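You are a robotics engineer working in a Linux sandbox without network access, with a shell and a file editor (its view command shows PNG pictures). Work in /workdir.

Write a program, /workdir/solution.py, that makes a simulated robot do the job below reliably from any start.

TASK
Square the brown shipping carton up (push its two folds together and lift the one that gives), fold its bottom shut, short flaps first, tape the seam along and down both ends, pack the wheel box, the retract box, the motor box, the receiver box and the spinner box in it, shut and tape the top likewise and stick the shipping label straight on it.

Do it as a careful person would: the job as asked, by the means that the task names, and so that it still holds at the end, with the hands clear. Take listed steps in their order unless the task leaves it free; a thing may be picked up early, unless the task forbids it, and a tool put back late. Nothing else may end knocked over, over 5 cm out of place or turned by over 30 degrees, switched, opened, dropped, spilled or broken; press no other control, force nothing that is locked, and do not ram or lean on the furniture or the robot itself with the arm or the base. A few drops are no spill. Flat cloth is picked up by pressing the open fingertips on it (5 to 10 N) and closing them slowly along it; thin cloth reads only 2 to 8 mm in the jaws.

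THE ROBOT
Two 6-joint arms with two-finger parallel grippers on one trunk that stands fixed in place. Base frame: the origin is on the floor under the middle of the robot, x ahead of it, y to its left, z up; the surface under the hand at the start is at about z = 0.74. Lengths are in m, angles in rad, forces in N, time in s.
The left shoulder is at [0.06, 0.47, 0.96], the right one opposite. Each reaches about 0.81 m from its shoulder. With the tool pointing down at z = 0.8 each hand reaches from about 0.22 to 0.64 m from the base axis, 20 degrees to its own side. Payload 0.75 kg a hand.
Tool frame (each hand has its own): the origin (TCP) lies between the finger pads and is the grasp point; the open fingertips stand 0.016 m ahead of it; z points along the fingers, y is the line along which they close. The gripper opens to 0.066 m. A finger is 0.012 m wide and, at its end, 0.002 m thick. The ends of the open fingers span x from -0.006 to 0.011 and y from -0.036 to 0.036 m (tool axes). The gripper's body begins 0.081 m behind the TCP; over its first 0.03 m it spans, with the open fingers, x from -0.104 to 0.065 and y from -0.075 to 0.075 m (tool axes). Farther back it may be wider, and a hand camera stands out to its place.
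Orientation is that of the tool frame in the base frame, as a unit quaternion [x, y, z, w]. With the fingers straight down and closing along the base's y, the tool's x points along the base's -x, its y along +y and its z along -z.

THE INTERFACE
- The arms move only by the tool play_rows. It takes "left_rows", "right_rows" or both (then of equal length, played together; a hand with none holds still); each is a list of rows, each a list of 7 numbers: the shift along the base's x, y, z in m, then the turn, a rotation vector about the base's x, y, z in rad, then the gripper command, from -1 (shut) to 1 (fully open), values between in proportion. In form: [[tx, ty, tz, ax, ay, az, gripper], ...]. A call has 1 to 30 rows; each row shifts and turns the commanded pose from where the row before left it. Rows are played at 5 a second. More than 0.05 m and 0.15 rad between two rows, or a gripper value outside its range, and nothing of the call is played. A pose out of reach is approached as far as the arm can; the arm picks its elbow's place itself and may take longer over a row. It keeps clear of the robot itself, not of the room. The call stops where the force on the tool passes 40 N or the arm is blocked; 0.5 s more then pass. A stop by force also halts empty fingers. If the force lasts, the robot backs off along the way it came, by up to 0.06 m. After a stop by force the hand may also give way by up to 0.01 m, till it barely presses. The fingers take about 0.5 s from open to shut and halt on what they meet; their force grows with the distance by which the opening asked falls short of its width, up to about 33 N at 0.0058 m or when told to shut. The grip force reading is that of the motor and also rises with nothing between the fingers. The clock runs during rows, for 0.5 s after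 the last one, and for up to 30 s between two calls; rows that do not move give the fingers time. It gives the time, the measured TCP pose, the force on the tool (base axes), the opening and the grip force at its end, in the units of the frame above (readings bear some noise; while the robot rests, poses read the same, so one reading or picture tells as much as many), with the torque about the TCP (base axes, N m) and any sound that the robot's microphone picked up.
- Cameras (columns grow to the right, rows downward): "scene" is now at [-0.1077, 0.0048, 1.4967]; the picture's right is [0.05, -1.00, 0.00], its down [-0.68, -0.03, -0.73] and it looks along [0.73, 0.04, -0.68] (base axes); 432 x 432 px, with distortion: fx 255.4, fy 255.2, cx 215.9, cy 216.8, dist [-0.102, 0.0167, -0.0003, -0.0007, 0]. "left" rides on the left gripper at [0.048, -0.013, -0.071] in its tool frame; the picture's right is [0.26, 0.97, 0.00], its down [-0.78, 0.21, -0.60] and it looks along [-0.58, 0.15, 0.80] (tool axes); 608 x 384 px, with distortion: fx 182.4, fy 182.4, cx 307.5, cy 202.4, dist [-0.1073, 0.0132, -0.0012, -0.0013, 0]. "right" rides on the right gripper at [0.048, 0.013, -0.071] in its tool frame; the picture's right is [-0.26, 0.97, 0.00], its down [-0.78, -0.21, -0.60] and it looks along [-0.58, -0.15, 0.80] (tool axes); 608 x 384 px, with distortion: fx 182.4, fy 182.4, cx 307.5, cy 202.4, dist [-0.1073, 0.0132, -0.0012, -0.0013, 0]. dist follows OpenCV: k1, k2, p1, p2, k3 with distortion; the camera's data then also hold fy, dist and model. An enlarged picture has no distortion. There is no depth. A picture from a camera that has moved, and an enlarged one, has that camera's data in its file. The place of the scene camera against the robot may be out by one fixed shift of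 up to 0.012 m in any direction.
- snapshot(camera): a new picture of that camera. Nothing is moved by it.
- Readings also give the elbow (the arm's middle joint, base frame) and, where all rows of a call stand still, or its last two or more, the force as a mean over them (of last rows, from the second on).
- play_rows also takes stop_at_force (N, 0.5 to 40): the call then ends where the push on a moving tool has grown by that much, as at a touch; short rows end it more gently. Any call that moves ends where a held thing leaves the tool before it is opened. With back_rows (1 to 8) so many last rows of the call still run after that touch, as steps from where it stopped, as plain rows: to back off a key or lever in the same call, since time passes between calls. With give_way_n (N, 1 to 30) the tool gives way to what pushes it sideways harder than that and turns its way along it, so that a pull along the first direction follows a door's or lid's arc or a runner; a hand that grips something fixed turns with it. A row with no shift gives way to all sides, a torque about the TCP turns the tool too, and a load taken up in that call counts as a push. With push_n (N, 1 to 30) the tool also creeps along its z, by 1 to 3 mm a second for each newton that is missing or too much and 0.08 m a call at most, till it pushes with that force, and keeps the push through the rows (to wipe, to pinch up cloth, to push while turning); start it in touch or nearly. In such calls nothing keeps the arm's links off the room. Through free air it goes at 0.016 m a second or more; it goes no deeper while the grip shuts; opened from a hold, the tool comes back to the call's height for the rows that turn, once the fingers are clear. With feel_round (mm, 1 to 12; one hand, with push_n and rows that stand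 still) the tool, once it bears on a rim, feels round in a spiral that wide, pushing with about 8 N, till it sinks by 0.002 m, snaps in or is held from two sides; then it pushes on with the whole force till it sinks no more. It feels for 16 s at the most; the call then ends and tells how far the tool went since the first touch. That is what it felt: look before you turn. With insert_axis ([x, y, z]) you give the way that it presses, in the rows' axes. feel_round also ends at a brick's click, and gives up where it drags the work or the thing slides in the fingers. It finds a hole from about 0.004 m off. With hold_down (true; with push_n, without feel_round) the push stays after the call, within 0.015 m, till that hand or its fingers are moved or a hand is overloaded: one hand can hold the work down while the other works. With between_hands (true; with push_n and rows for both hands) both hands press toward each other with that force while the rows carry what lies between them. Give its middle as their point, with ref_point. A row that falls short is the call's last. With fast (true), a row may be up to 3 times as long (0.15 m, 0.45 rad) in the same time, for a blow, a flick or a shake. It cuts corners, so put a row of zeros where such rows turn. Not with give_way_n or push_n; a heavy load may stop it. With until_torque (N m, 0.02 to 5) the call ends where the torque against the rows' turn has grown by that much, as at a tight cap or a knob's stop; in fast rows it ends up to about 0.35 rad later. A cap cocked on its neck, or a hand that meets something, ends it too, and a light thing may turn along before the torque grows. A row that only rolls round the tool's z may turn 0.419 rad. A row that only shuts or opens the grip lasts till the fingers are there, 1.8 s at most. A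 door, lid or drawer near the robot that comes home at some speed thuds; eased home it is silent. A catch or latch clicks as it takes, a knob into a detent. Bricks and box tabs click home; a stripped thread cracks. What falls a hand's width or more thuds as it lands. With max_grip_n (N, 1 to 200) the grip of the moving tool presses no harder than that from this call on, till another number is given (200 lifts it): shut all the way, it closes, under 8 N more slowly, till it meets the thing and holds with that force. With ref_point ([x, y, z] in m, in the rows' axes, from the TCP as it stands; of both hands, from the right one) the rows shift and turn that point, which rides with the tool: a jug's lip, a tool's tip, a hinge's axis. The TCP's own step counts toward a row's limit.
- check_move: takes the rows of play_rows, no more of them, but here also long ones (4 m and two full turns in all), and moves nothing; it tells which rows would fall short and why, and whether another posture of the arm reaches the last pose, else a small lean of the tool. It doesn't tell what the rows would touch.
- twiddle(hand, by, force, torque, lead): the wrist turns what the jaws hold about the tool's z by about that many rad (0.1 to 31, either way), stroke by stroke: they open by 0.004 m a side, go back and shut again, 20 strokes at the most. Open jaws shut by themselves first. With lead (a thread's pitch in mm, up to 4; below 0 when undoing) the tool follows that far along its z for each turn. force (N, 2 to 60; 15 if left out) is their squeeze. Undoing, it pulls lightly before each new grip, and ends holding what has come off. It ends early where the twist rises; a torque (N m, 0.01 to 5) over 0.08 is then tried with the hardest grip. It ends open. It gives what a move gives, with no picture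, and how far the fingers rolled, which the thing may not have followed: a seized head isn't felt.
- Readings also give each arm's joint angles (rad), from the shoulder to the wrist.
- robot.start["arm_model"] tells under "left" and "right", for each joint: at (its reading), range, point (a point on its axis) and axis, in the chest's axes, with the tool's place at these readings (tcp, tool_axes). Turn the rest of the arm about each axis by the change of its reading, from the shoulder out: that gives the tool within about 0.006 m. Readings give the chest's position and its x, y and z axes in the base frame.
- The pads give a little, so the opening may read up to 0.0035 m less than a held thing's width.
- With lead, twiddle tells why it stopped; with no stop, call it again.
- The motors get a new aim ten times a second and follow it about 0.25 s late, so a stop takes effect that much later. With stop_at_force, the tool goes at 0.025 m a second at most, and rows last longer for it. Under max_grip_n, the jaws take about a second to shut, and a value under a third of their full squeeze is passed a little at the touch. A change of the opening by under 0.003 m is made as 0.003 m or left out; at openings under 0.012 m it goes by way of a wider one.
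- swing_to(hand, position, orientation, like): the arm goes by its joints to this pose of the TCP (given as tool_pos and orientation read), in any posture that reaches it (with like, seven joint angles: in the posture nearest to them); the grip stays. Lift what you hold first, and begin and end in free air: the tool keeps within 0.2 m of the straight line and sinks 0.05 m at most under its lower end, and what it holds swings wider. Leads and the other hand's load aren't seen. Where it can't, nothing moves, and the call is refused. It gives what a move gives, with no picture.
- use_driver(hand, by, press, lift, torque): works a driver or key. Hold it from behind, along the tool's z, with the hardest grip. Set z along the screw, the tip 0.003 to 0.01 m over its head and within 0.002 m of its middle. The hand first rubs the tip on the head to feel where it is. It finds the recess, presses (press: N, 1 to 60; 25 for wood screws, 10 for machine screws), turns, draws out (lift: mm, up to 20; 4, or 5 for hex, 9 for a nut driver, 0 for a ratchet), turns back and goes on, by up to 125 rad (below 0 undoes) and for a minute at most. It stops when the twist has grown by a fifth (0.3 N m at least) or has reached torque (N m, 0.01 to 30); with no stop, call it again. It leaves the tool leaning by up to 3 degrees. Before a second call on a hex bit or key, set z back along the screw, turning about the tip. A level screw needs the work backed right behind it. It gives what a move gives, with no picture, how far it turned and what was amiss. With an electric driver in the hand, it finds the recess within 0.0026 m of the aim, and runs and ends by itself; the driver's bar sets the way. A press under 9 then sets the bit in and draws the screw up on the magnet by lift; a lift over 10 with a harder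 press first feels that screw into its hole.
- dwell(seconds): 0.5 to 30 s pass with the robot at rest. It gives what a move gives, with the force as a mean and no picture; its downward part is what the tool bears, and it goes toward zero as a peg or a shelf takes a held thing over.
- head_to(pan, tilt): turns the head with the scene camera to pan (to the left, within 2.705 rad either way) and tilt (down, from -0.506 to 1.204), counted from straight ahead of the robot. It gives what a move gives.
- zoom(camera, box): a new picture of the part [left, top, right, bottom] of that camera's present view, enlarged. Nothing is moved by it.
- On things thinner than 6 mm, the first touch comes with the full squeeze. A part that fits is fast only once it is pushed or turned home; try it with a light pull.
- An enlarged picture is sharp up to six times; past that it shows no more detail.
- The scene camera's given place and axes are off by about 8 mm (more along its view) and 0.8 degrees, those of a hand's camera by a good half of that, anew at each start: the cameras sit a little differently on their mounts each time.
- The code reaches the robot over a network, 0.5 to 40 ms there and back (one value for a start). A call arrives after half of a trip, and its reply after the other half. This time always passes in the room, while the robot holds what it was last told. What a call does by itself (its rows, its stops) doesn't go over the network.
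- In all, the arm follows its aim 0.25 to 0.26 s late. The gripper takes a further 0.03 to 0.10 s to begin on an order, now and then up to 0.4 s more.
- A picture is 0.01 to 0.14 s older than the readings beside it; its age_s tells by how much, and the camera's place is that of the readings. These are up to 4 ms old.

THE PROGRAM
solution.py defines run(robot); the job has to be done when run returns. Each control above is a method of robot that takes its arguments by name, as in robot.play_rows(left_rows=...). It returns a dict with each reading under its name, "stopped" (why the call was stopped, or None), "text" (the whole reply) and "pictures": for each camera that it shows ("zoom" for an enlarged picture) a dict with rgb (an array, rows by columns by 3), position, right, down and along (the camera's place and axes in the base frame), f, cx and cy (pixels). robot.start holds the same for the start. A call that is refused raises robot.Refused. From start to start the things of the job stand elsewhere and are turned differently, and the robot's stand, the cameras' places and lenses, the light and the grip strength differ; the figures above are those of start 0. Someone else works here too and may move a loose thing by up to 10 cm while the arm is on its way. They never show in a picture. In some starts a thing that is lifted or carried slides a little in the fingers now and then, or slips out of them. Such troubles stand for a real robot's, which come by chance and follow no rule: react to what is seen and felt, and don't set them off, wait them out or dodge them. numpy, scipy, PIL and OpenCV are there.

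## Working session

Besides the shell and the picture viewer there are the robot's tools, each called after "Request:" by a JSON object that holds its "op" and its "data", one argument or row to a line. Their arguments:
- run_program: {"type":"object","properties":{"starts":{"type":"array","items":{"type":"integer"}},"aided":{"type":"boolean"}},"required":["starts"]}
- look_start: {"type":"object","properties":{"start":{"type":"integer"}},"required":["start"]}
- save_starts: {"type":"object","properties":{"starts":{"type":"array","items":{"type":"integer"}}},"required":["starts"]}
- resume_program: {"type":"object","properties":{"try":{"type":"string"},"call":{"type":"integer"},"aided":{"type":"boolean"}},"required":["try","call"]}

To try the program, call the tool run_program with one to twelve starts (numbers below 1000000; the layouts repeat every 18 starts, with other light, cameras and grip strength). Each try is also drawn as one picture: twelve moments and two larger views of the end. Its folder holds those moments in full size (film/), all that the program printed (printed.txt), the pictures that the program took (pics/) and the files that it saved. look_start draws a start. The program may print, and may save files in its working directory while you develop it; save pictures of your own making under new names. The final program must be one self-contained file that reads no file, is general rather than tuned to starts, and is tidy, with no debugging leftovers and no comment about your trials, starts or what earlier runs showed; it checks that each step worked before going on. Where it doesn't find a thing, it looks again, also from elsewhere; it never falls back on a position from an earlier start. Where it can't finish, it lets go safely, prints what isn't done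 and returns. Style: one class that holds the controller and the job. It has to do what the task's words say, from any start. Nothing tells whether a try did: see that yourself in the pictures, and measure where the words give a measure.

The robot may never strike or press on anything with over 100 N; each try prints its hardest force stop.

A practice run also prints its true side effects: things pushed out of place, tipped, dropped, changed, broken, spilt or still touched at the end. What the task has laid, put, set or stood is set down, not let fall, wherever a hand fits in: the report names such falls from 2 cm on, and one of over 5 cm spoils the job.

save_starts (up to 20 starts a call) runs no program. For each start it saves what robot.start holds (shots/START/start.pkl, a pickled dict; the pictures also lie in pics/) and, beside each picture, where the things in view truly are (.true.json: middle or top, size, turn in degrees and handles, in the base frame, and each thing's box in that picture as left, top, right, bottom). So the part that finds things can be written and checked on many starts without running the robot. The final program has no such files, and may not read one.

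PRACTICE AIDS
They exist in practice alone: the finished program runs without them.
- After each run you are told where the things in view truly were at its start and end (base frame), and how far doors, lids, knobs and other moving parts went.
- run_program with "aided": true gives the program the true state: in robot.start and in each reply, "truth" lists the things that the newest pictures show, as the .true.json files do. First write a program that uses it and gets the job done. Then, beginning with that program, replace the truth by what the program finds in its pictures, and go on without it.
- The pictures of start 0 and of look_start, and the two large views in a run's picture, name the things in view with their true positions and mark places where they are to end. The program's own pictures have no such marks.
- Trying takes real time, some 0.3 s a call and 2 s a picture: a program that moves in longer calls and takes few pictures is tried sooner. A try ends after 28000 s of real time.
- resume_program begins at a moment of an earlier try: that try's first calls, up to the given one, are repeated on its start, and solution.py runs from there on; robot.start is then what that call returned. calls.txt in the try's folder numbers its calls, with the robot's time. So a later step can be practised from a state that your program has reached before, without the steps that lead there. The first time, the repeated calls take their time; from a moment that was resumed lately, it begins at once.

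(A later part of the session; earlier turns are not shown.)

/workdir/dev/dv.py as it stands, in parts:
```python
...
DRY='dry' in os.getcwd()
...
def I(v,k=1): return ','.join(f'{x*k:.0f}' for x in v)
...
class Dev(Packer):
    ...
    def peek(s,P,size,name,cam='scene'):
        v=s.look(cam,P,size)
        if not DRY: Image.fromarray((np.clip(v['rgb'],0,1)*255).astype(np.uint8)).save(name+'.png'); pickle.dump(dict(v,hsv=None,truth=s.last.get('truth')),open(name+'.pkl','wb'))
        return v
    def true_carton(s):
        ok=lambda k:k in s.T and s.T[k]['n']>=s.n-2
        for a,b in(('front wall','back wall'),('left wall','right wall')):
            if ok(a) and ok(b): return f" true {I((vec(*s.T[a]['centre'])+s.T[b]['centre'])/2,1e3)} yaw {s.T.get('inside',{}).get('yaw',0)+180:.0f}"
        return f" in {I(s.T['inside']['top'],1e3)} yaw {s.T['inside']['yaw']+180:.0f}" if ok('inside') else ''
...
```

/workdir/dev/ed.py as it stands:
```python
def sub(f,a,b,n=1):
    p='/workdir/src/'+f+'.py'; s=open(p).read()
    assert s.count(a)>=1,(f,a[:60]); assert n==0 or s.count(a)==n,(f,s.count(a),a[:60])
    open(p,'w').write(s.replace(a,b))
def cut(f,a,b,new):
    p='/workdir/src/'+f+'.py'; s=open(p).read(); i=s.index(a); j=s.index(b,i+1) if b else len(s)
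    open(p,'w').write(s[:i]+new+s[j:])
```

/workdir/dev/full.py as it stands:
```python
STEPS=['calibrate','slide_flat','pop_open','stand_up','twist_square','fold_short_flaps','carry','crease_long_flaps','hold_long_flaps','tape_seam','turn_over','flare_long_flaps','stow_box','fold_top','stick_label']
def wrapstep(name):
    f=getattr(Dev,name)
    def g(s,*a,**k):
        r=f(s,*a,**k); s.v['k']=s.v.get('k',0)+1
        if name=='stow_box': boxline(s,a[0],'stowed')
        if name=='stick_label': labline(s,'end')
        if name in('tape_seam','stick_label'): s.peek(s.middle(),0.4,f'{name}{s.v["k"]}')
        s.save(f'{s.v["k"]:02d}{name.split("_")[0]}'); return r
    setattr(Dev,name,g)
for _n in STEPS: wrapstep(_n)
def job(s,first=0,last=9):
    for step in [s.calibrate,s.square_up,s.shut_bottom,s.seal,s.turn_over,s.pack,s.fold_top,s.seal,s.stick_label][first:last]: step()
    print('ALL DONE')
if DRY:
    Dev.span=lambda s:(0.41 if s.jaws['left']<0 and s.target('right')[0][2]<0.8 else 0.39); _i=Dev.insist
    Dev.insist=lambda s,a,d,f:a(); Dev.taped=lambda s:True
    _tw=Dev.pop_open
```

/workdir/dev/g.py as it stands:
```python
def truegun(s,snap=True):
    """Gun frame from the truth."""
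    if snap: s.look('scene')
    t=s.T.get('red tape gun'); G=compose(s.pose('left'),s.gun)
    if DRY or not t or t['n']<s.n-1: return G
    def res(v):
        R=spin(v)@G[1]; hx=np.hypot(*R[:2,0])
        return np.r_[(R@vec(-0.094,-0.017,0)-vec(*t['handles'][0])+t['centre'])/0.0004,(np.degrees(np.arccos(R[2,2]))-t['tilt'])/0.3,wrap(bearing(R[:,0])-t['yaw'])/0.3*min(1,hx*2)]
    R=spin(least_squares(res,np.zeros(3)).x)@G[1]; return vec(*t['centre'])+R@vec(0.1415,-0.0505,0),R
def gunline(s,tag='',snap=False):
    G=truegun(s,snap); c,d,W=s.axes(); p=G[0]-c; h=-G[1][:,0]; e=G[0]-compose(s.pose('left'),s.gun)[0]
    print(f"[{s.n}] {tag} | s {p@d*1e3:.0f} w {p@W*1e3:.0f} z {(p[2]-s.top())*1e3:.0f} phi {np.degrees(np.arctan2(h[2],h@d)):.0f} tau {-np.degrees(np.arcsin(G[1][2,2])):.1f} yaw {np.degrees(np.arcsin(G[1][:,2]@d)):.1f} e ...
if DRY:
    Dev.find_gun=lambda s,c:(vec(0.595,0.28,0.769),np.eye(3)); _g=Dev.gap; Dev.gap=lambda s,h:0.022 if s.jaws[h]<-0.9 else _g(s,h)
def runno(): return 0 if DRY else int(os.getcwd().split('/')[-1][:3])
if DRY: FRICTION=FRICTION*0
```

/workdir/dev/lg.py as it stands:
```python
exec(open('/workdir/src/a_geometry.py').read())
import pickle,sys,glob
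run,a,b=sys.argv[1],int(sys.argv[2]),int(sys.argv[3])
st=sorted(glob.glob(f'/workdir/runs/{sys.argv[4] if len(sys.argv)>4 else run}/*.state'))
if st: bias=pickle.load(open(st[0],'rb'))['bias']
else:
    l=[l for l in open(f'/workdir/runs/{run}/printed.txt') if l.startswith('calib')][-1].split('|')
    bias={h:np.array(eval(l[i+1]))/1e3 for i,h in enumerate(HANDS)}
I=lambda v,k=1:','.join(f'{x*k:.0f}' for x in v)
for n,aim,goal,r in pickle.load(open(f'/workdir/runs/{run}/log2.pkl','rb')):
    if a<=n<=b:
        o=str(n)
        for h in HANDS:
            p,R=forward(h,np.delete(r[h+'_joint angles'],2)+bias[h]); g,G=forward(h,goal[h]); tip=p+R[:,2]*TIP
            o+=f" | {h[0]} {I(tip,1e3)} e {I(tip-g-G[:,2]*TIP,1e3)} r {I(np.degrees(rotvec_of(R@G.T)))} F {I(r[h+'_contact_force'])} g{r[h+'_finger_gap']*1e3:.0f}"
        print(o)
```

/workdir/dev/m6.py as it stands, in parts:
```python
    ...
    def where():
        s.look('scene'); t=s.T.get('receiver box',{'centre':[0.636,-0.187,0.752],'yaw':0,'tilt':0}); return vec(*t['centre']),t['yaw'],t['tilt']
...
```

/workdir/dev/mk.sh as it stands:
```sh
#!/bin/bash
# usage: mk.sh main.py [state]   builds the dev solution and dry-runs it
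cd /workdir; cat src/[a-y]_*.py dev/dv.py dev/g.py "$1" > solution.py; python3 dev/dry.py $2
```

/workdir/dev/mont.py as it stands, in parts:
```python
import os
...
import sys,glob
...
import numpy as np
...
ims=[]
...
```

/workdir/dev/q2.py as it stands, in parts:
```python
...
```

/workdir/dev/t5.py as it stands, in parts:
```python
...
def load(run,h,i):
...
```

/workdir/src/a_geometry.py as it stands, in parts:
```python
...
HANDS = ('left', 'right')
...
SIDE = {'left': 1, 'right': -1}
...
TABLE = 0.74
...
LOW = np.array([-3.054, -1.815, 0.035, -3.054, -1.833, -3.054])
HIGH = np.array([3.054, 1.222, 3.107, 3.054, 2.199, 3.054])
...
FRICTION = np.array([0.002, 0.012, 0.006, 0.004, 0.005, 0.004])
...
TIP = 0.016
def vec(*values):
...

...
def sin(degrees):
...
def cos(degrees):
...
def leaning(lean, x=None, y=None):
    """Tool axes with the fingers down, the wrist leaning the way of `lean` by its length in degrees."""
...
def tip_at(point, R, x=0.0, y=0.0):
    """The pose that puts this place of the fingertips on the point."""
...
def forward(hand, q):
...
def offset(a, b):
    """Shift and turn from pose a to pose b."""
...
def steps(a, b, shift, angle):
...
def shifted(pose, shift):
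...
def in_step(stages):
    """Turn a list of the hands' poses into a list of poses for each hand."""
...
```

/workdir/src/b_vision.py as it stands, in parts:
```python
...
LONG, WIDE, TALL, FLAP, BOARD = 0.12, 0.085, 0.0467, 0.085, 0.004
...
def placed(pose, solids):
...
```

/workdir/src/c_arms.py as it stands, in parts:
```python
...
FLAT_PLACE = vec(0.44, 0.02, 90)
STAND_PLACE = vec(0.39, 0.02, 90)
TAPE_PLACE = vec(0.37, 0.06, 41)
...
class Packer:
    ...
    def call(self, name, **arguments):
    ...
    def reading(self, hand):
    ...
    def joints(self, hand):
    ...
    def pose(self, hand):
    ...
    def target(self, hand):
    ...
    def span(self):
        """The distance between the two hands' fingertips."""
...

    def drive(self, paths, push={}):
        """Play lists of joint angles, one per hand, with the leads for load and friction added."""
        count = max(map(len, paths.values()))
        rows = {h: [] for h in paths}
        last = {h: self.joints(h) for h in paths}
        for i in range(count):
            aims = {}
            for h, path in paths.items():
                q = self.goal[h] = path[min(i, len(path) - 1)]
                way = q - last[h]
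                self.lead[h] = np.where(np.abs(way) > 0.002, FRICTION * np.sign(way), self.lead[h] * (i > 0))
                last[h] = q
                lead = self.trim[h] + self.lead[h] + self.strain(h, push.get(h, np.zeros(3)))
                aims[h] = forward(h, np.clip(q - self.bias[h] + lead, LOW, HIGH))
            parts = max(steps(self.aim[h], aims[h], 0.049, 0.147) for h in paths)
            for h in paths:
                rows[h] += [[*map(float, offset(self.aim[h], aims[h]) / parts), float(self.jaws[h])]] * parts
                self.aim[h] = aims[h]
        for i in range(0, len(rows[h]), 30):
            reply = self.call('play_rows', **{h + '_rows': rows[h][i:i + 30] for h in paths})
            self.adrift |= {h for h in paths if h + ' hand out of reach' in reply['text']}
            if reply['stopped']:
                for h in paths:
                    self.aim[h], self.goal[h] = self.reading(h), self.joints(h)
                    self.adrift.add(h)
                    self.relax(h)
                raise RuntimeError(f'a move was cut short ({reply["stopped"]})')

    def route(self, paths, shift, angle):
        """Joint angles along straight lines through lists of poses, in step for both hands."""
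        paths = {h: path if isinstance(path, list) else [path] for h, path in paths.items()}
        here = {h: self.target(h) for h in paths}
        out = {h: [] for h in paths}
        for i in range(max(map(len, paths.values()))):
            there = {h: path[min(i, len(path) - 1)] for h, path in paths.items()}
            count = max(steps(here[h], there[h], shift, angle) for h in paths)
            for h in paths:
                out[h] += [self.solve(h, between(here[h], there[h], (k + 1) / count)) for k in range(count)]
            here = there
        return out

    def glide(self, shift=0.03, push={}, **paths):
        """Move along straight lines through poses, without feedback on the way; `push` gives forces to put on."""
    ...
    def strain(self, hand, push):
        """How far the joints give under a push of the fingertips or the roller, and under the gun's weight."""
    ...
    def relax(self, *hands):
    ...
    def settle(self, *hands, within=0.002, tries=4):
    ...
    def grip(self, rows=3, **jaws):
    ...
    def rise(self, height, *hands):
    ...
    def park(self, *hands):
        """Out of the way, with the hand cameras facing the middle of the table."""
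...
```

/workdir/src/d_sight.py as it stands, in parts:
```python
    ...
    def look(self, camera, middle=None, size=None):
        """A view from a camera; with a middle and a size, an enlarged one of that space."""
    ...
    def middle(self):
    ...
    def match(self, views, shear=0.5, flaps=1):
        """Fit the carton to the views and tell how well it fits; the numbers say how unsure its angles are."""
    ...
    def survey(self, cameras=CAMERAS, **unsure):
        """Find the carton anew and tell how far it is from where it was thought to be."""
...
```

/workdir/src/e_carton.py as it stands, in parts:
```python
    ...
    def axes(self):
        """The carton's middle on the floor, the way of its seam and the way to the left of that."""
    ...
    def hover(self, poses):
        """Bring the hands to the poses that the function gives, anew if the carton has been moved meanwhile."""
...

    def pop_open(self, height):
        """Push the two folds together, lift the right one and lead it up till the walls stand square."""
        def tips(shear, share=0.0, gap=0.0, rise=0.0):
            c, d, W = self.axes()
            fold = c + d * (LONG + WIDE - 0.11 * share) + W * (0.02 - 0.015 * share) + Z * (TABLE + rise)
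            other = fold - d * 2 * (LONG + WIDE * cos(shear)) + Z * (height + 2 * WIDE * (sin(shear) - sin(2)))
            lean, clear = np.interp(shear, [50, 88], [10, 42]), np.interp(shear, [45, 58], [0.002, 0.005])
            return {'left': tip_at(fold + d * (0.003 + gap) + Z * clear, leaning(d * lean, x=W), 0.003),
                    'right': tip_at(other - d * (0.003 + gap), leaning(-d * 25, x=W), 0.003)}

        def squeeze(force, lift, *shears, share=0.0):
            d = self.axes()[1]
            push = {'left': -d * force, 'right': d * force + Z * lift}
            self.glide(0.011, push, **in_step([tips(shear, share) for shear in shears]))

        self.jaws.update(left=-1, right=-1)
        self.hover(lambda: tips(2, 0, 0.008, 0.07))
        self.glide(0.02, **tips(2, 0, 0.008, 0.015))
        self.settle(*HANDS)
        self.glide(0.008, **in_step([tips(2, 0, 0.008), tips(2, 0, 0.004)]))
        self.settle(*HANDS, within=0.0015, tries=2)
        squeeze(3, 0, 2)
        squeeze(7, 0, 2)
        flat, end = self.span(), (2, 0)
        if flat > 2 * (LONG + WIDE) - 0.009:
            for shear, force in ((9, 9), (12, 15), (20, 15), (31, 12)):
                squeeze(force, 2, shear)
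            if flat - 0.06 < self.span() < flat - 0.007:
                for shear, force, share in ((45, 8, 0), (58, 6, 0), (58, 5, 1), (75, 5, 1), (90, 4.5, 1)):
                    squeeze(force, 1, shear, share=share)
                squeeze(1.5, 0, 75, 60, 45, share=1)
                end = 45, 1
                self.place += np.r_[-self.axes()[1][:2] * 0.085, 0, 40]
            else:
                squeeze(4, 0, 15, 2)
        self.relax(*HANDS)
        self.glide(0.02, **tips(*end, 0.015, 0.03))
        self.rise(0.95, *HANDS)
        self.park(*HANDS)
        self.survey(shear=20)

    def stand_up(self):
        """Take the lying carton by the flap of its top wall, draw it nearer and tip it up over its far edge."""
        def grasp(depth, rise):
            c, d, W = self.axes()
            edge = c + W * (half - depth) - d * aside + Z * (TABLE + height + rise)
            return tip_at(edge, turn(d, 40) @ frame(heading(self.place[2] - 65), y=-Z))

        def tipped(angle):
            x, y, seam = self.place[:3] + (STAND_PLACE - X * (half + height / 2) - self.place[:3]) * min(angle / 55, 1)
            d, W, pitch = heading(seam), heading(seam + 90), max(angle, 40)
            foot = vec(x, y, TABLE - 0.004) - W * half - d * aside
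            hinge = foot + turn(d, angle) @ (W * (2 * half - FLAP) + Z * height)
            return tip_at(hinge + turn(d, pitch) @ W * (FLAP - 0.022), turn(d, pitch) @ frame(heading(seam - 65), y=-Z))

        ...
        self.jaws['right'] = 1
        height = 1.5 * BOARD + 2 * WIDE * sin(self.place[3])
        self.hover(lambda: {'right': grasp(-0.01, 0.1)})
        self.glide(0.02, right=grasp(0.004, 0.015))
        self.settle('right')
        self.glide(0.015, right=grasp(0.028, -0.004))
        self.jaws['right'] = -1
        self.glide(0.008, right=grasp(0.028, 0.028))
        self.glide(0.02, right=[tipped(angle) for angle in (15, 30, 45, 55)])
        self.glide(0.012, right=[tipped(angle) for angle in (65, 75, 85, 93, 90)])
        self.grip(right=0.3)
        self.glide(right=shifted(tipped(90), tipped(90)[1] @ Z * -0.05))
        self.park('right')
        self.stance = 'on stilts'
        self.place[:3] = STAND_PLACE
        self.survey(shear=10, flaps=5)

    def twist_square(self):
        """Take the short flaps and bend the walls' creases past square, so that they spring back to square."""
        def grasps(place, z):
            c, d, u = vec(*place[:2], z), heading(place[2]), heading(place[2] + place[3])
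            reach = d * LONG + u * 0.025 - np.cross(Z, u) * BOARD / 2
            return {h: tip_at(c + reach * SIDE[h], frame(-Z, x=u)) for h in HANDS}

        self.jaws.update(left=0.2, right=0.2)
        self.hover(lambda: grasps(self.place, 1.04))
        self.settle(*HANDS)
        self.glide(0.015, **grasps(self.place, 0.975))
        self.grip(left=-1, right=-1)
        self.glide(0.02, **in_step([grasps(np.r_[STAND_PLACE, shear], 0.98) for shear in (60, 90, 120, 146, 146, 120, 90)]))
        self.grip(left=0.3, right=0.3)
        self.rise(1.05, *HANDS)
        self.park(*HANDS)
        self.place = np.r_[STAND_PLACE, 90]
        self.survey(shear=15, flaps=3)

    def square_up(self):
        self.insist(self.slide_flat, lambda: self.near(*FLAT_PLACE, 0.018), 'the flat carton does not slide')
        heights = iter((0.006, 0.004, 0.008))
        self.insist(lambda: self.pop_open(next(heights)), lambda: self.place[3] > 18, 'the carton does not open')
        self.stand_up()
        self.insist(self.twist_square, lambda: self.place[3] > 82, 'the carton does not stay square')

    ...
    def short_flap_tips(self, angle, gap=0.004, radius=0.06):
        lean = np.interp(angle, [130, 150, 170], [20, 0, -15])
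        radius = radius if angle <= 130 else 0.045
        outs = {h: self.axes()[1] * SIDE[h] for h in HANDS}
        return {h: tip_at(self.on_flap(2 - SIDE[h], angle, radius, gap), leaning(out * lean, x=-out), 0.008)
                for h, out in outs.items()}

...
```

View /workdir/view/a.png

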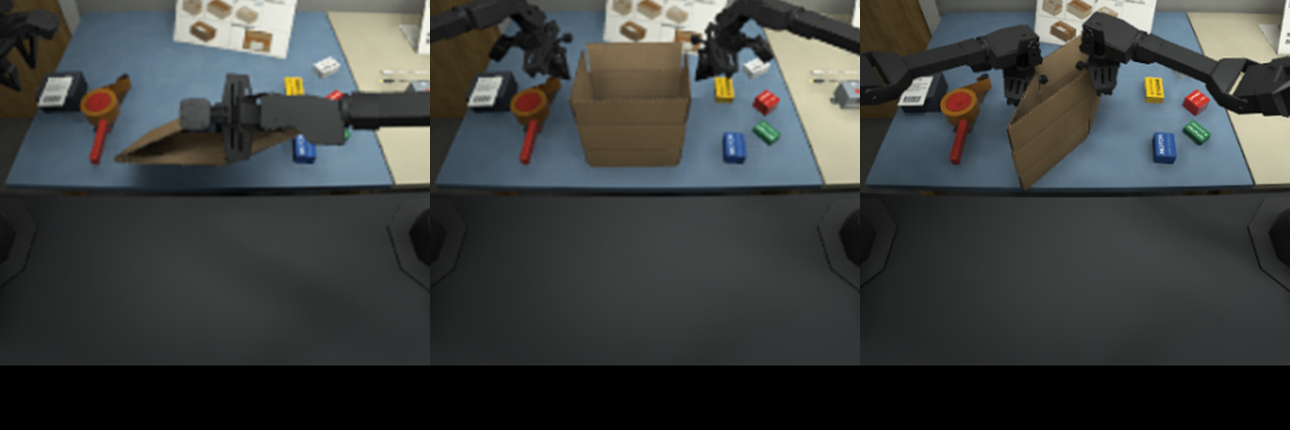

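```bash
cd /workdir; cat > dev/n1.py <<'EOF'
def main(robot,S):
    s=Dev(robot,'071_start0/05twist',101); S.append(s)
    tips=s.short_flap_tips
    s.jaws.update(left=-1, right=-1)
    s.hover(lambda: tips(0, 0.025, 0.11))
    s.glide(0.02, **tips(0, 0.02))
    s.settle(*HANDS, within=0.003)
    s.tracing='bottom flap'
    for a in range(0,131,10):
        s.glide(**tips(a))
        if a in (30,60): s.peek(s.middle()+Z*0.08,0.35,f'a{a}')
EOF
bash dev/mk.sh dev/n1.py 071_start0/05twist | tail -3
```

```text
dry ok 134
```

Request:
{"op": "resume_program", "data": {
  "try": "071_start0",
  "call": 101,
  "aided": true
}}

```text
start 0: the program ran to its end; ended at 146 s after 36 calls; force stops 0; side effects: spares carton is still touched; spares carton left is still touched; picture: runs/072_start0/film.png
truly, at the start (base frame, m): wheel box middle [0.574, -0.255, 0.755], turned 174.0 degrees; brown shipping carton inside top [0.382, 0.096, 0.828], turned -59.0 degrees; retract box middle [0.674, -0.387, 0.756], turned 120.0 degrees; motor box middle [0.35, -0.248, 0.76], turned -6.0 degrees; receiver box middle [0.406, -0.356, 0.752], turned 38.0 degrees; spinner box middle [0.512, -0.379, 0.761], turned -54.0 degrees; shipping label middle [0.515, 0.472, 0.815], turned -88.0 degrees; brown shipping carton left wall middle [0.402, 0.149, 0.749], turned to 2.0 degrees (shut 90.0, open 0.0); brown shipping carton left bottom flap middle [0.325, 0.102, 0.749], turned to 0.0 degrees (shut 90.0, open 0.0); brown shipping carton left top flap middle [0.479, 0.195, 0.749], turned to 0.0 degrees (shut 90.0, open 0.0); brown shipping carton front bottom flap middle [0.339, 0.07, 0.742], turned to 0.0 degrees (shut 90.0, open 0.0); brown shipping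 carton front top flap middle [0.501, 0.167, 0.742], turned to 0.0 degrees (shut 90.0, open 0.0); red tape gun middle [0.454, 0.33, 0.769], turned 0.0 degrees; brown shipping carton back bottom flap middle [0.427, -0.076, 0.752], turned to 0.0 degrees (shut 90.0, open 0.0); brown shipping carton back wall middle [0.507, -0.027, 0.752], turned to 178.0 degrees (shut 90.0, open 0.0); brown shipping carton back top flap middle [0.588, 0.021, 0.752], turned to 0.0 degrees (shut 90.0, open 0.0)
truly, at the end (base frame, m): brown shipping carton middle [0.32, 0.051, 0.876], turned -44.0 degrees; wheel box middle [0.571, -0.256, 0.755], turned 175.0 degrees; brown shipping carton inside top [0.38, 0.114, 0.921], turned -44.0 degrees; retract box middle [0.674, -0.387, 0.756], turned 120.0 degrees; motor box middle [0.35, -0.248, 0.76], turned -6.0 degrees; receiver box middle [0.406, -0.356, 0.752], turned 38.0 degrees; spinner box middle [0.512, -0.379, 0.761], turned -54.0 degrees; shipping label middle [0.515, 0.472, 0.815], turned -88.0 degrees; brown shipping carton left bottom flap middle [0.316, 0.111, 0.966], turned to 1.5 degrees (shut 90.0, open 0.0); brown shipping carton right bottom flap middle [0.488, -0.057, 0.966], turned to 1.5 degrees (shut 90.0, open 0.0); brown shipping carton left wall middle [0.316, 0.112, 0.876], turned to 26.1 degrees (shut 90.0, open 0.0); brown shipping carton front bottom flap middle [0.319, 0.051, 0.97], turned to -1.1 degrees (shut 90.0, open 0.0); brown shipping carton back bottom flap middle [0.487, 0.005, 0.97], turned to -6.0 degrees (shut 90.0, open 0.0); brown shipping carton right wall middle [0.488, -0.058, 0.876], turned to 26.1 degrees (shut 90.0, open 0.0); brown shipping carton back wall middle [0.484, 0.002, 0.876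], turned to 153.9 degrees (shut 90.0, open 0.0); brown shipping carton left top flap middle [0.317, 0.113, 0.786], turned to -1.3 degrees (shut 90.0, open 0.0)
truly, parts that move: brown shipping carton left wall turns from 90 (shut) to 0 (open) degrees: 2 at the start, 2 to 94 on the way, 26.1 at the end; brown shipping carton left bottom flap turns from 90 (shut) to 0 (open) degrees: 0 at the start, -1.4 to 4.2 on the way, 1.5 at the end; brown shipping carton left top flap turns from 90 (shut) to 0 (open) degrees: 0 at the start, -1.6 to 0 on the way, -1.3 at the end; brown shipping carton front bottom flap turns from 90 (shut) to 0 (open) degrees: 0 at the start, -1.1 to 0.1 on the way, -1.1 at the end; brown shipping carton front top flap turns from 90 (shut) to 0 (open) degrees: 0 at the start, 0 to 2.3 on the way, 1 at the end; brown shipping carton back bottom flap turns from 90 (shut) to 0 (open) degrees: 0 at the start, -23 to 0 on the way, -6 at the end; brown shipping carton back wall turns from 90 (shut) to 0 (open) degrees: 178 at the start, 86 to 178 on the way, 153.9 at the end; brown shipping carton back top flap turns from 90 (shut) to 0 (open) degrees: 0 at the start, -2.9 to 0 on the way, -0.3 at the end
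```

```bash
cd /workdir; grep -v '^ *$' runs/072_start0/printed.txt | cut -c1-150 | head -22; python3 dev/mont.py 2 500 runs/072_start0/a30.png runs/072_start0/a60.png
```

```text
   [103] f1 see1 q0.95 393,25,90,87 u -3,0,-1,-0: kbf=-6 lw=87 true 392,22,876 yaw 91
[108]  | l p 392,162,994 e -0,0,-1 r 0,-0,-0 T -15,-9,18,30,-16,-35 g 0 | r p 390,-113,995 e -3,-1,-0 r -0,-0,0 g 0
   : kbf=-6 lw=87 true 392,22,876 yaw 91
[110]  | l p 395,156,992 e 3,5,-3 r 0,0,0 T -15,-9,18,30,-16,-35 g 0 | r p 394,-106,993 e 1,-4,-1 r -0,-0,-0 g 0
   : kbf=-6 lbf=4 lw=83 rbf=5 true 397,23,876 yaw 93
[112]  | l p 394,144,989 e 1,3,-3 r 0,0,0 T -15,-9,18,30,-16,-35 g 0 | r p 392,-91,992 e -1,0,-1 r -0,0,0 g 0
   : kbf=-6 lbf=4 lw=59 rbf=4 true 404,24,876 yaw 111
[114]  | l p 394,133,986 e 1,2,-3 r 0,0,0 T -15,-9,18,30,-16,-35 g 0 | r p 393,-81,988 e 0,1,-0 r -0,-0,0 g 0
   : kbf=-6 lbf=4 lw=50 rbf=4 true 409,22,876 yaw 119
[117]  | l p 394,124,980 e 2,2,-4 r 0,0,0 T -15,-9,18,30,-16,-35 g 0 | r p 393,-72,982 e 0,1,-1 r -0,-0,0 g 0
   : kbf=-6 lbf=3 lw=43 rbf=4 true 410,22,876 yaw 124
[119]  | l p 395,118,974 e 3,3,-2 r 0,0,1 T -15,-9,18,30,-16,-35 g 0 | r p 392,-65,976 e -1,0,-0 r 0,-0,-0 g 0
   : kbf=-6 lbf=3 lw=39 rbf=3 true 408,22,876 yaw 128
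[121]  | l p 396,113,965 e 3,5,-3 r 1,0,0 T -15,-9,18,30,-16,-35 g 0 | r p 394,-60,969 e 1,-2,1 r 0,-0,-0 g 0
   : kbf=-6 lbf=3 lw=35 rbf=3 true 407,22,876 yaw 130
[124]  | l p 395,108,955 e 2,5,-4 r 0,-0,1 T -15,-9,18,30,-16,-35 g 0 | r p 394,-54,959 e 1,-0,-0 r 0,-0,-0 g 0
   : kbf=-6 lbf=2 lw=31 rbf=2 true 403,24,876 yaw 133
[126]  | l p 396,104,945 e 3,5,-4 r 0,0,1 T -15,-9,18,30,-16,-35 g 0 | r p 394,-49,951 e 1,1,2 r 0,-0,-0 g 0
   : kbf=-6 lbf=2 lw=29 rbf=3 true 400,24,876 yaw 135
[128]  | l p 395,102,937 e 3,4,-2 r 0,-0,1 T -15,-9,18,30,-16,-35 g 0 | r p 394,-47,940 e 1,1,1 r 0,-0,-0 g 0
   : kbf=-6 lbf=3 lw=28 rbf=3 true 399,25,876 yaw 136
[130]  | l p 395,100,932 e 3,2,4 r -0,-0,0 T -15,-9,18,30,-16,-35 g 0 | r p 396,-45,936 e 3,3,8 r 1,-1,-0 g 0
```

View /workdir/view/a.png

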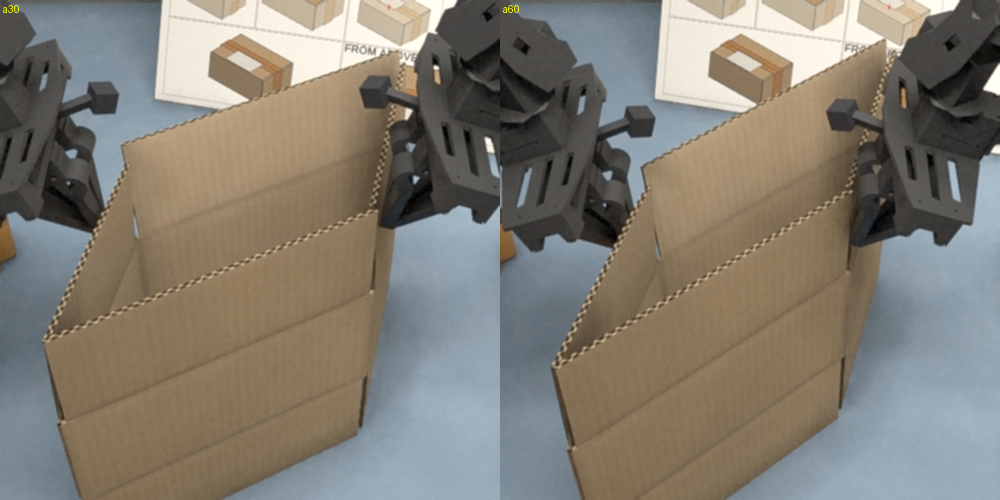

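```bash
cd /workdir; python3 - <<'EOF'
import pickle
v=pickle.load(open('runs/072_start0/a30.pkl','rb'))
for t in v['truth']:
    if 'carton' in t['name']: print({k:x for k,x in t.items() if k not in('box',)})
EOF
```

```text
{'name': 'brown shipping carton', 'centre': [0.324, 0.039, 0.876], 'size': [0.24, 0.101, 0.004], 'yaw': -61.0, 'tilt': 90, 'foot_top_z': [0.826, 0.927]}
{'name': 'brown shipping carton inside', 'top': [0.4, 0.08, 0.921], 'size': [0.228, 0.158], 'yaw': -61.0}
{'name': 'brown shipping carton left bottom flap', 'centre': [0.351, 0.127, 0.966], 'handles': [[0.377, 0.119, 1.001]], 'moves': 'turns', 'axis': [0.98, -0.2, 0.0], 'pivot': [0.352, 0.13, 0.923], 'now': 3.9, 'shut_open': [90.0, 0.0]}
{'name': 'brown shipping carton right bottom flap', 'centre': [0.466, -0.082, 0.966], 'handles': [[0.44, -0.074, 1.001]], 'moves': 'turns', 'axis': [-0.98, 0.2, 0.0], 'pivot': [0.466, -0.085, 0.923], 'now': 4.0, 'shut_open': [90.0, 0.0]}
{'name': 'brown shipping carton left wall', 'centre': [0.352, 0.13, 0.876], 'moves': 'turns', 'axis': [0.0, 0.0, 1.0], 'pivot': [0.434, 0.111, 0.876], 'now': 49.7, 'shut_open': [90.0, 0.0]}
{'name': 'brown shipping carton front bottom flap', 'centre': [0.323, 0.039, 0.97], 'handles': [[0.304, 0.073, 1.005]], 'moves': 'turns', 'axis': [-0.48, 0.88, 0.0], 'pivot': [0.324, 0.039, 0.927], 'now': -0.8, 'shut_open': [90.0, 0.0]}
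{'name': 'brown shipping carton right wall', 'centre': [0.466, -0.085, 0.876], 'moves': 'turns', 'axis': [0.0, 0.0, 1.0], 'pivot': [0.383, -0.066, 0.876], 'now': 49.7, 'shut_open': [90.0, 0.0]}
{'name': 'brown shipping carton back bottom flap', 'centre': [0.497, 0.009, 0.97], 'handles': [[0.519, -0.024, 1.005]], 'moves': 'turns', 'axis': [0.48, -0.88, 0.0], 'pivot': [0.493, 0.006, 0.927], 'now': -6.0, 'shut_open': [90.0, 0.0]}
{'name': 'brown shipping carton back wall', 'centre': [0.493, 0.006, 0.876], 'moves': 'turns', 'axis': [0.0, 0.0, 1.0], 'pivot': [0.549, -0.1, 0.876], 'now': 130.3, 'shut_open': [90.0, 0.0]}
{'name': 'brown shipping carton left top flap', 'centre': [0.352, 0.131, 0.787], 'handles': [[0.352, 0.132, 0.752]], 'moves': 'turns', 'axis': [-0.98, 0.2, 0.0], 'pivot': [0.352, 0.13, 0.83], 'now': -1.3, 'shut_open': [90.0, 0.0]}
```

```bash
cd /workdir; cat > dev/n2.py <<'EOF'
def main(robot,S):
    s=Dev(robot,'071_start3/02slide',44); S.append(s)
    def tips(shear, hl, hr, lean, gap=0.0, rise=0.0, lr=25):
        c, d, W = s.axes()
        fold = c + d * (LONG + WIDE) + W * 0.02 + Z * (TABLE + rise)
        other = fold - d * 2 * (LONG + WIDE * cos(shear)) + Z * (hr + 2 * WIDE * (sin(shear) - sin(2)))
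        return {'left': tip_at(fold + d * (0.003 + gap) + Z * hl, leaning(d * lean + W*8, x=W), 0.003),
                'right': tip_at(other - d * (0.003 + gap), leaning(-d * lr, x=W), 0.003)}
    tz=lambda h:placed(s.pose(h),vec(0.003,0,TIP))[2]
    s.jaws.update(left=-1, right=-1)
    s.hover(lambda: tips(2,0,0,19,0.008,0.07))
    s.glide(0.02, **tips(2,0,0,19,0.01,0.015)); s.settle(*HANDS)
    s.glide(0.006, {h:-Z*5 for h in HANDS}, **in_step([tips(2,0,0,19,0.01)]*2))
    z0={h:tz(h)-TABLE for h in HANDS}; print('table',I(list(z0.values()),1e4))
    for lean,hl,hr in ((19,3,9),(19,3,6),(19,3,12),(19,1,9),(19,6,9),(10,3,9),(19,3,3),(23,3,9),(19,1,6),(10,3,6),(19,3,9)):
        a=(hl/1e3+z0['left'],hr/1e3+z0['right'],lean)
        s.relax(*HANDS)
        s.glide(0.008, **tips(2,*a,0.01,0.003)); s.glide(0.008, **tips(2,*a,0.005)); s.settle(*HANDS, within=0.0015, tries=2)
        d=s.axes()[1]
        def sq(f,l,sh): s.glide(0.011,{'left':-d*f,'right':d*f+Z*l},**tips(sh,*a))
        sq(3,0,2); sq(7,0,2)
        o=f'{lean},{hl},{hr} z {(tz("left")-TABLE-z0["left"])*1e3:.1f} {(tz("right")-TABLE-z0["right"])*1e3:.1f} span {s.span()*1e3:.0f}:'
        for sh,f in ((9,7),(12,10),(12,14),(12,18),(12,22)):
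            sq(f,2,sh); s.look('scene')
            w=s.T.get('left wall',{}).get('now',0); o+=f' {f}N({s.now["right_contact_force"][1]:.0f})={w:.0f}'
            if w>6: break
        sq(3,-2,2); s.glide(0.008, **tips(2,*a,0.012)); s.look('scene')
        print(o,'after',s.T.get('left wall',{}).get('now'),'gun',s.T.get('red tape gun',{}).get('yaw'))
        if not DRY: s.place[:3]=s.match([s.look('scene',s.middle(),0.55)])[0][:3]
EOF
bash dev/mk.sh dev/n2.py 071_start3/02slide | tail -3
```

```text
dry ok 235
```

Request:
{"op": "resume_program", "data": {
  "try": "071_start3",
  "call": 44,
  "aided": true
}}

```text
start 3: the program ran to its end; ended at 84 s after 59 calls; force stops 1, the hardest at 40 N; side effects: spare motor box is still touched; picture: runs/073_start3/film.png
truly, at the start (base frame, m): wheel box middle [0.436, -0.371, 0.755], turned 79.0 degrees; brown shipping carton inside top [0.442, 0.102, 0.828], turned -103.0 degrees; retract box middle [0.56, -0.344, 0.756], turned -180.0 degrees; motor box middle [0.45, -0.261, 0.76], turned 44.0 degrees; receiver box middle [0.652, -0.152, 0.752], turned -111.0 degrees; spinner box middle [0.663, -0.257, 0.761], turned -126.0 degrees; shipping label middle [0.563, 0.472, 0.815], turned -92.0 degrees; brown shipping carton back bottom flap middle [0.356, -0.052, 0.752], turned to 0.0 degrees (shut 90.0, open 0.0); brown shipping carton back wall middle [0.447, -0.073, 0.752], turned to 178.0 degrees (shut 90.0, open 0.0); brown shipping carton left bottom flap middle [0.406, 0.147, 0.749], turned to 0.0 degrees (shut 90.0, open 0.0); brown shipping carton front bottom flap middle [0.394, 0.113, 0.742], turned to 0.0 degrees (shut 90.0, open 0.0); brown shipping carton back top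 flap middle [0.539, -0.094, 0.752], turned to 0.0 degrees (shut 90.0, open 0.0); brown shipping carton left wall middle [0.493, 0.126, 0.749], turned to 2.0 degrees (shut 90.0, open 0.0); brown shipping carton left top flap middle [0.581, 0.106, 0.749], turned to 0.0 degrees (shut 90.0, open 0.0); red tape gun middle [0.53, 0.314, 0.769], turned 2.0 degrees; brown shipping carton front top flap middle [0.577, 0.071, 0.742], turned to 0.0 degrees (shut 90.0, open 0.0)
truly, at the end (base frame, m): brown shipping carton middle [0.399, 0.051, 0.742], turned -69.0 degrees; wheel box middle [0.437, -0.377, 0.755], turned 74.0 degrees; brown shipping carton inside top [0.358, 0.035, 0.828], turned -69.0 degrees; retract box middle [0.56, -0.344, 0.756], turned -180.0 degrees; motor box middle [0.493, -0.301, 0.76], turned 29.0 degrees; receiver box middle [0.662, -0.144, 0.752], turned -113.0 degrees; spinner box middle [0.663, -0.257, 0.761], turned -126.0 degrees; shipping label middle [0.563, 0.472, 0.815], turned -92.0 degrees; brown shipping carton left wall middle [0.387, 0.084, 0.749], turned to 2.0 degrees (shut 90.0, open 0.0); brown shipping carton right bottom flap middle [0.389, -0.173, 0.745], turned to 0.0 degrees (shut 90.0, open 0.0); brown shipping carton left top flap middle [0.471, 0.116, 0.749], turned to 0.0 degrees (shut 90.0, open 0.0); brown shipping carton back wall middle [0.46, -0.108, 0.752], turned to 178.0 degrees (shut 90.0, open 0.0); brown shipping carton back bottom flap middle [0.372, -0.141, 0.752], turned to 0.0 degrees (shut 90.0, open 0.0); brown shipping carton left bottom flap middle [0.303, 0.052, 0.749], turned to 0.0 degrees (shut 90.0, open 0.0); brown shipping carton front top flap middle [0.487, 0.085, 0.742], turned to 0.0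 degrees (shut 90.0, open 0.0); brown shipping carton front bottom flap middle [0.312, 0.018, 0.742], turned to 0.1 degrees (shut 90.0, open 0.0)
truly, parts that move: brown shipping carton back bottom flap turns from 90 (shut) to 0 (open) degrees: 0 at the start, 0 to 0 on the way, 0 at the end; brown shipping carton back wall turns from 90 (shut) to 0 (open) degrees: 178 at the start, 167.7 to 178 on the way, 178 at the end; brown shipping carton left bottom flap turns from 90 (shut) to 0 (open) degrees: 0 at the start, 0 to 0 on the way, 0 at the end; brown shipping carton front bottom flap turns from 90 (shut) to 0 (open) degrees: 0 at the start, 0 to 0.1 on the way, 0.1 at the end; brown shipping carton back top flap turns from 90 (shut) to 0 (open) degrees: 0 at the start, 0 to 0 on the way, 0 at the end; brown shipping carton left wall turns from 90 (shut) to 0 (open) degrees: 2 at the start, 2 to 12.3 on the way, 2 at the end; brown shipping carton left top flap turns from 90 (shut) to 0 (open) degrees: 0 at the start, 0 to 0 on the way, 0 at the end; brown shipping carton front top flap turns from 90 (shut) to 0 (open) degrees: 0 at the start, 0 to 0.1 on the way, 0 at the end
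```

```bash
cd /workdir; grep -v '^ *$' runs/073_start3/printed.txt | cut -c1-150
```

```text
   [46] f1 see1 q0.98 440,26,88,3 u 5,-0,0,-1: in 393,116,828 yaw 88
table 16,40
19,3,9 z 3.7 8.4 span 408: 7N(-8)=7 after 2.0 gun -3.0
19,3,6 z 3.9 5.7 span 409: 7N(-9)=2 10N(-11)=2 14N(-16)=2 18N(-22)=12 after 2.0 gun -3.0
19,3,12 z 3.5 14.2 span 376: 7N(0)=2 10N(3)=2 14N(-1)=2 18N(-4)=2 22N(-1)=2 after 2.0 gun -3.0
  <103 play_rows> stopped in row 1 (left hand): the force on the tool passed its limit at 40 N (the readings are from after the stop); the commanded p
          ~~~~~~~~^^^^^^^^^^^^^^^^^^^^^^^^^^^^^^^^
  File "solution.py", line 534, in settle
    self.drive({h: [self.goal[h]] for h in late})
    ~~~~~~~~~~^^^^^^^^^^^^^^^^^^^^^^^^^^^^^^^^^^^
  File "solution.py", line 468, in drive
    raise RuntimeError(f'a move was cut short ({reply["stopped"]})')
RuntimeError: a move was cut short (stopped in row 1 (left hand): the force on the tool passed its limit at 40 N (the readings are from after the stop
```

```bash
cd /workdir; python3 dev/lg.py 071_start8 230 236; cat > /tmp/e.py <<'EOF'
exec(open('/workdir/dev/ed.py').read())
cut('e_carton',"    def pop_open","    def stand_up",'''    def pop_open(self, height):
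        """Push the two folds together at their creases, lift the right one and lead it up till the walls stand square."""
        def tips(shear, share=0.0, gap=0.0, rise=0.0):
            c, d, W = self.axes()
            fold = c + d * (LONG + WIDE - 0.11 * share) + W * (0.02 - 0.015 * share) + Z * rise
            other = fold - d * 2 * (LONG + WIDE * cos(shear)) + Z * (height + 2 * WIDE * (sin(shear) - sin(2)))
            lean = np.interp(shear, [60, 88], [20, 42]) - 8 * (gap > 0.002)
            return {'left': tip_at(fold + d * (0.003 + gap) + Z * (table['left'] + 0.003), leaning(d * lean, x=W), 0.003),
                    'right': tip_at(other - d * (0.003 + gap) + Z * table['right'], leaning(-d * 25, x=W), 0.003)}

        def squeeze(force, lift, *shears, share=0.0):
            d = self.axes()[1]
            push = {'left': -d * force, 'right': d * force + Z * lift}
            self.glide(0.011, push, **in_step([tips(shear, share) for shear in shears]))

        def gives():
            squeeze(3, 0, 2)
            squeeze(7, 0, 2)
            flat = self.span()
            for shear, force in ((9, 8), (15, 11), (24, 12), (31, 12), (31, 16), (31, 21)):
                if not 2 * (LONG + WIDE) - 0.009 < flat < self.span() + 0.06:
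                    return False
                squeeze(force, 2, shear)
                if shear > 30 and flat - 0.06 < self.span() < flat - 0.007:
                    return True
            return False

        table = dict.fromkeys(HANDS, TABLE)
        self.jaws.update(left=-1, right=-1)
        self.hover(lambda: tips(2, 0, 0.008, 0.07))
        self.glide(0.02, **tips(2, 0, 0.008, 0.015))
        self.settle(*HANDS)
        self.glide(0.006, dict.fromkeys(HANDS, -Z * 5), **in_step([tips(2, 0, 0.008, -0.006)] * 2))
        table = {h: placed(self.pose(h), Z * TIP)[2] for h in HANDS}
        self.relax(*HANDS)
        self.glide(0.008, **in_step([tips(2, 0, 0.008, 0.003), tips(2, 0, 0.002)]))
        self.settle(*HANDS, within=0.0012, tries=3)
        end = 2, 0
        if gives():
            for shear, force, share in ((45, 8, 0), (58, 6, 0), (58, 5, 1), (75, 5, 1), (90, 4.5, 1)):
                squeeze(force, 1, shear, share=share)
            squeeze(1.5, 0, 75, 60, 45, 33, share=1)
            end = 33, 1
            self.place += np.r_[-self.axes()[1][:2] * 0.1, 0, 24]
            self.glide(0.02, **{h: shifted(self.target(h), self.axes()[1] * 0.02 * SIDE[h]) for h in HANDS})
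        else:
            squeeze(2, 0, 2)
            self.glide(0.02, **tips(2, 0, 0.01))
        self.rise(0.95, *HANDS)
        self.park(*HANDS)
        self.survey(shear=20)

''')
sub('e_carton',"        end = 2, 0\n","")
sub('e_carton',"            end = 33, 1\n","")
sub('e_carton',"heights = iter((0.006, 0.004, 0.008))","heights = iter((0.0085, 0.007, 0.0095))")
sub('e_carton',"def tipped(angle):","def tipped(angle, rise=0.0):")
sub('e_carton',"max(angle, 40)\n            foot = vec(x, y, TABLE - 0.004)","max(angle + 6, 40)\n            foot = vec(x, y, TABLE - 0.004 + rise)")
sub('e_carton',"[tipped(angle) for angle in (15, 30, 45, 55)])","[tipped(angle) for angle in (15, 30, 45, 55, 65, 75)])")
sub('e_carton',"        self.glide(0.012, right=[tipped(angle) for angle in (65, 75, 85, 93, 90)])\n","        self.glide(0.012, right=[tipped(83, 0.012), tipped(90, 0.022), tipped(90, 0.022)])\n        self.glide(0.006, right=tipped(90))\n")
sub('e_carton',"draw it nearer and tip it up over its far edge.","draw it nearer, tip it up over its far edge and set it down.")
sub('c_arms',"STAND_PLACE = vec(0.39, 0.02, 90)","STAND_PLACE = vec(0.375, 0.02, 90)")
sub('e_carton',"reach = d * LONG + u * 0.025 - np.cross","reach = d * LONG - u * 0.01 - np.cross")
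sub('e_carton',"""        self.jaws.update(left=0.2, right=0.2)
        self.hover(lambda: grasps(self.place, 1.04))
        self.settle(*HANDS)
        self.glide(0.015, **grasps(self.place, 0.975))
        self.grip(left=-1, right=-1)
        self.glide(0.02, **in_step([grasps(np.r_[STAND_PLACE, shear], 0.98) for shear in (60, 90, 120, 146, 146, 120, 90)]))
        self.grip(left=0.3, right=0.3)
""","""        self.jaws.update(left=0, right=0)
        self.hover(lambda: grasps(self.place, 1.035))
        self.settle(*HANDS, within=0.003)
        self.glide(0.015, **grasps(self.place, 0.975))
        self.grip(left=-1, right=-1)
        if min(map(self.gap, HANDS)) > 0.0012:
            self.glide(0.02, **in_step([grasps(np.r_[STAND_PLACE, shear], 0.98) for shear in (60, 90, 120, 150, 150, 120, 90)]))
            self.place = np.r_[STAND_PLACE, 90]
        self.grip(left=0.3, right=0.3)
""")
sub('e_carton',"        self.place = np.r_[STAND_PLACE, 90]\n        self.survey(shear=15","        self.survey(shear=15")
sub('e_carton',"""        lean = np.interp(angle, [130, 150, 170], [20, 0, -15])
""","""        \"\"\"While the walls can still shear, the fingers point at the flaps, so that the pads do not slide on them.\"\"\"
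        lean = np.interp(angle, [0, 48, 130, 150, 170], [68 if self.stance == 'on stilts' else 20, 20, 20, 0, -15])
""")
cut('c_arms',"    def drive(","    def route(",'''    def drive(self, paths, push={}, again=4):
        """Play lists of joint angles, one per hand, with the leads for load and friction added."""
        rows, stages = {h: [] for h in paths}, []
        last = {h: self.joints(h) for h in paths}
        for i in range(max(map(len, paths.values()))):
            aims = {}
            for h, path in paths.items():
                q = self.goal[h] = path[min(i, len(path) - 1)]
                way = q - last[h]
                self.lead[h] = np.where(np.abs(way) > 0.002, FRICTION * np.sign(way), self.lead[h] * (i > 0))
                last[h] = q
                lead = self.trim[h] + self.lead[h] + self.strain(h, push.get(h, np.zeros(3)))
                aims[h] = forward(h, np.clip(q - self.bias[h] + lead, LOW, HIGH))
            parts = max(steps(self.aim[h], aims[h], 0.049, 0.147) for h in paths)
            stages += [i] * parts
            for h in paths:
                rows[h] += [[*map(float, offset(self.aim[h], aims[h]) / parts), float(self.jaws[h])]] * parts
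                self.aim[h] = aims[h]
        for first in range(0, len(stages), 30):
            reply = self.call('play_rows', **{h + '_rows': rows[h][first:first + 30] for h in paths})
            self.adrift |= {h for h in paths if h + ' hand out of reach' in reply['text']}
            if reply['stopped']:
                self.adrift |= set(paths)
                self.aim.update({h: self.reading(h) for h in paths})
                row = re.search(r'row (\\d+).*left the tool', reply['stopped'])
                if row and again:
                    i = stages[first + int(row[1]) - 1]
                    return self.drive({h: path[min(i, len(path) - 1):] for h, path in paths.items()}, push, again - 1)
                self.goal.update({h: self.joints(h) for h in paths})
                self.relax(*paths)
                raise RuntimeError(f'a move was cut short ({reply["stopped"]})')

''')
EOF
python3 /tmp/e.py; head -12 src/a_geometry.py
```

```text
230 | l 413,218,964 e -4,1,-4 r 1,1,1 F 1,1,1 g40 | r 325,-117,960 e -2,-2,-8 r -1,1,0 F 2,-0,3 g40
232 | l 413,205,858 e -3,1,0 r 1,0,1 F 1,1,3 g40 | r 326,-107,850 e -2,-4,-8 r -1,1,-0 F 2,1,3 g40
233 | l 406,182,857 e -8,-1,-1 r 1,1,0 F -5,3,2 g40 | r 327,-84,850 e -4,-3,-8 r -1,1,0 F -5,-7,3 g40
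234 | l 401,180,895 e -13,-2,-3 r 1,2,0 F 5,13,-5 g40 | r 319,-82,886 e -11,-1,-12 r -1,1,1 F -6,-13,-6 g41
235 | l 397,157,965 e -3,1,-3 r 1,1,1 F -0,1,-0 g38 | r 339,-110,956 e -21,6,-12 r -2,0,4 F -5,-3,-3 g40
import cv2
import numpy as np
from scipy.ndimage import map_coordinates
from scipy.optimize import least_squares
from scipy.spatial.transform import Rotation

HANDS = ('left', 'right')
CAMERAS = ('scene',) + HANDS
SIDE = {'left': 1, 'right': -1}
X, Y, Z = np.eye(3)
TABLE = 0.74
```

```bash
cd /workdir; cat > /tmp/e.py <<'EOF'
exec(open('/workdir/dev/ed.py').read())
sub('a_geometry',"import cv2\n","import re\n\nimport cv2\n")
sub('e_carton',"""            return {'left': tip_at(fold + d * (0.003 + gap) + Z * (table['left'] + 0.003), leaning""","""            level = table['left'] + np.interp(shear, [45, 58], [0.003, 0.005])
            return {'left': tip_at(fold + d * (0.003 + gap) + Z * level, leaning""")
EOF
python3 /tmp/e.py; sed -i "s/Dev.span=lambda s:(0.41 if s.jaws\['left'\]<0 and s.target('right')\[0\]\[2\]<0.8 else 0.39)/Dev.span=lambda s:(0.41 if s.jaws['left']<0 and s.target('right')[0][2]<0.82 else 0.39)/" dev/full.py; cat dev/p1.py dev/full.py > dev/m8.py; printf 'def main(robot,S):\n    s=Dev(robot); S.append(s); job(s)\n' >> dev/m8.py; bash dev/mk.sh dev/m8.py | cut -c1-150
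```

```text
DRY 146 left q [ 0.62  0.3   2.41 -1.85  0.37 -0.75] [ 0.58  0.19  2.34 -1.03  0.31 -1.62]
DRY 182 left q [ 0.58  0.18  2.34 -0.99  0.32 -1.66] [ 0.62  0.27  2.41 -1.77  0.36 -0.84]
DRY 405 left q [ 0.62  0.3   2.41 -1.85  0.37 -0.75] [ 0.58  0.19  2.34 -1.03  0.31 -1.62]
DRY 441 left q [ 0.58  0.18  2.34 -0.99  0.32 -1.66] [ 0.62  0.27  2.41 -1.77  0.36 -0.84]
dry ok 488
```

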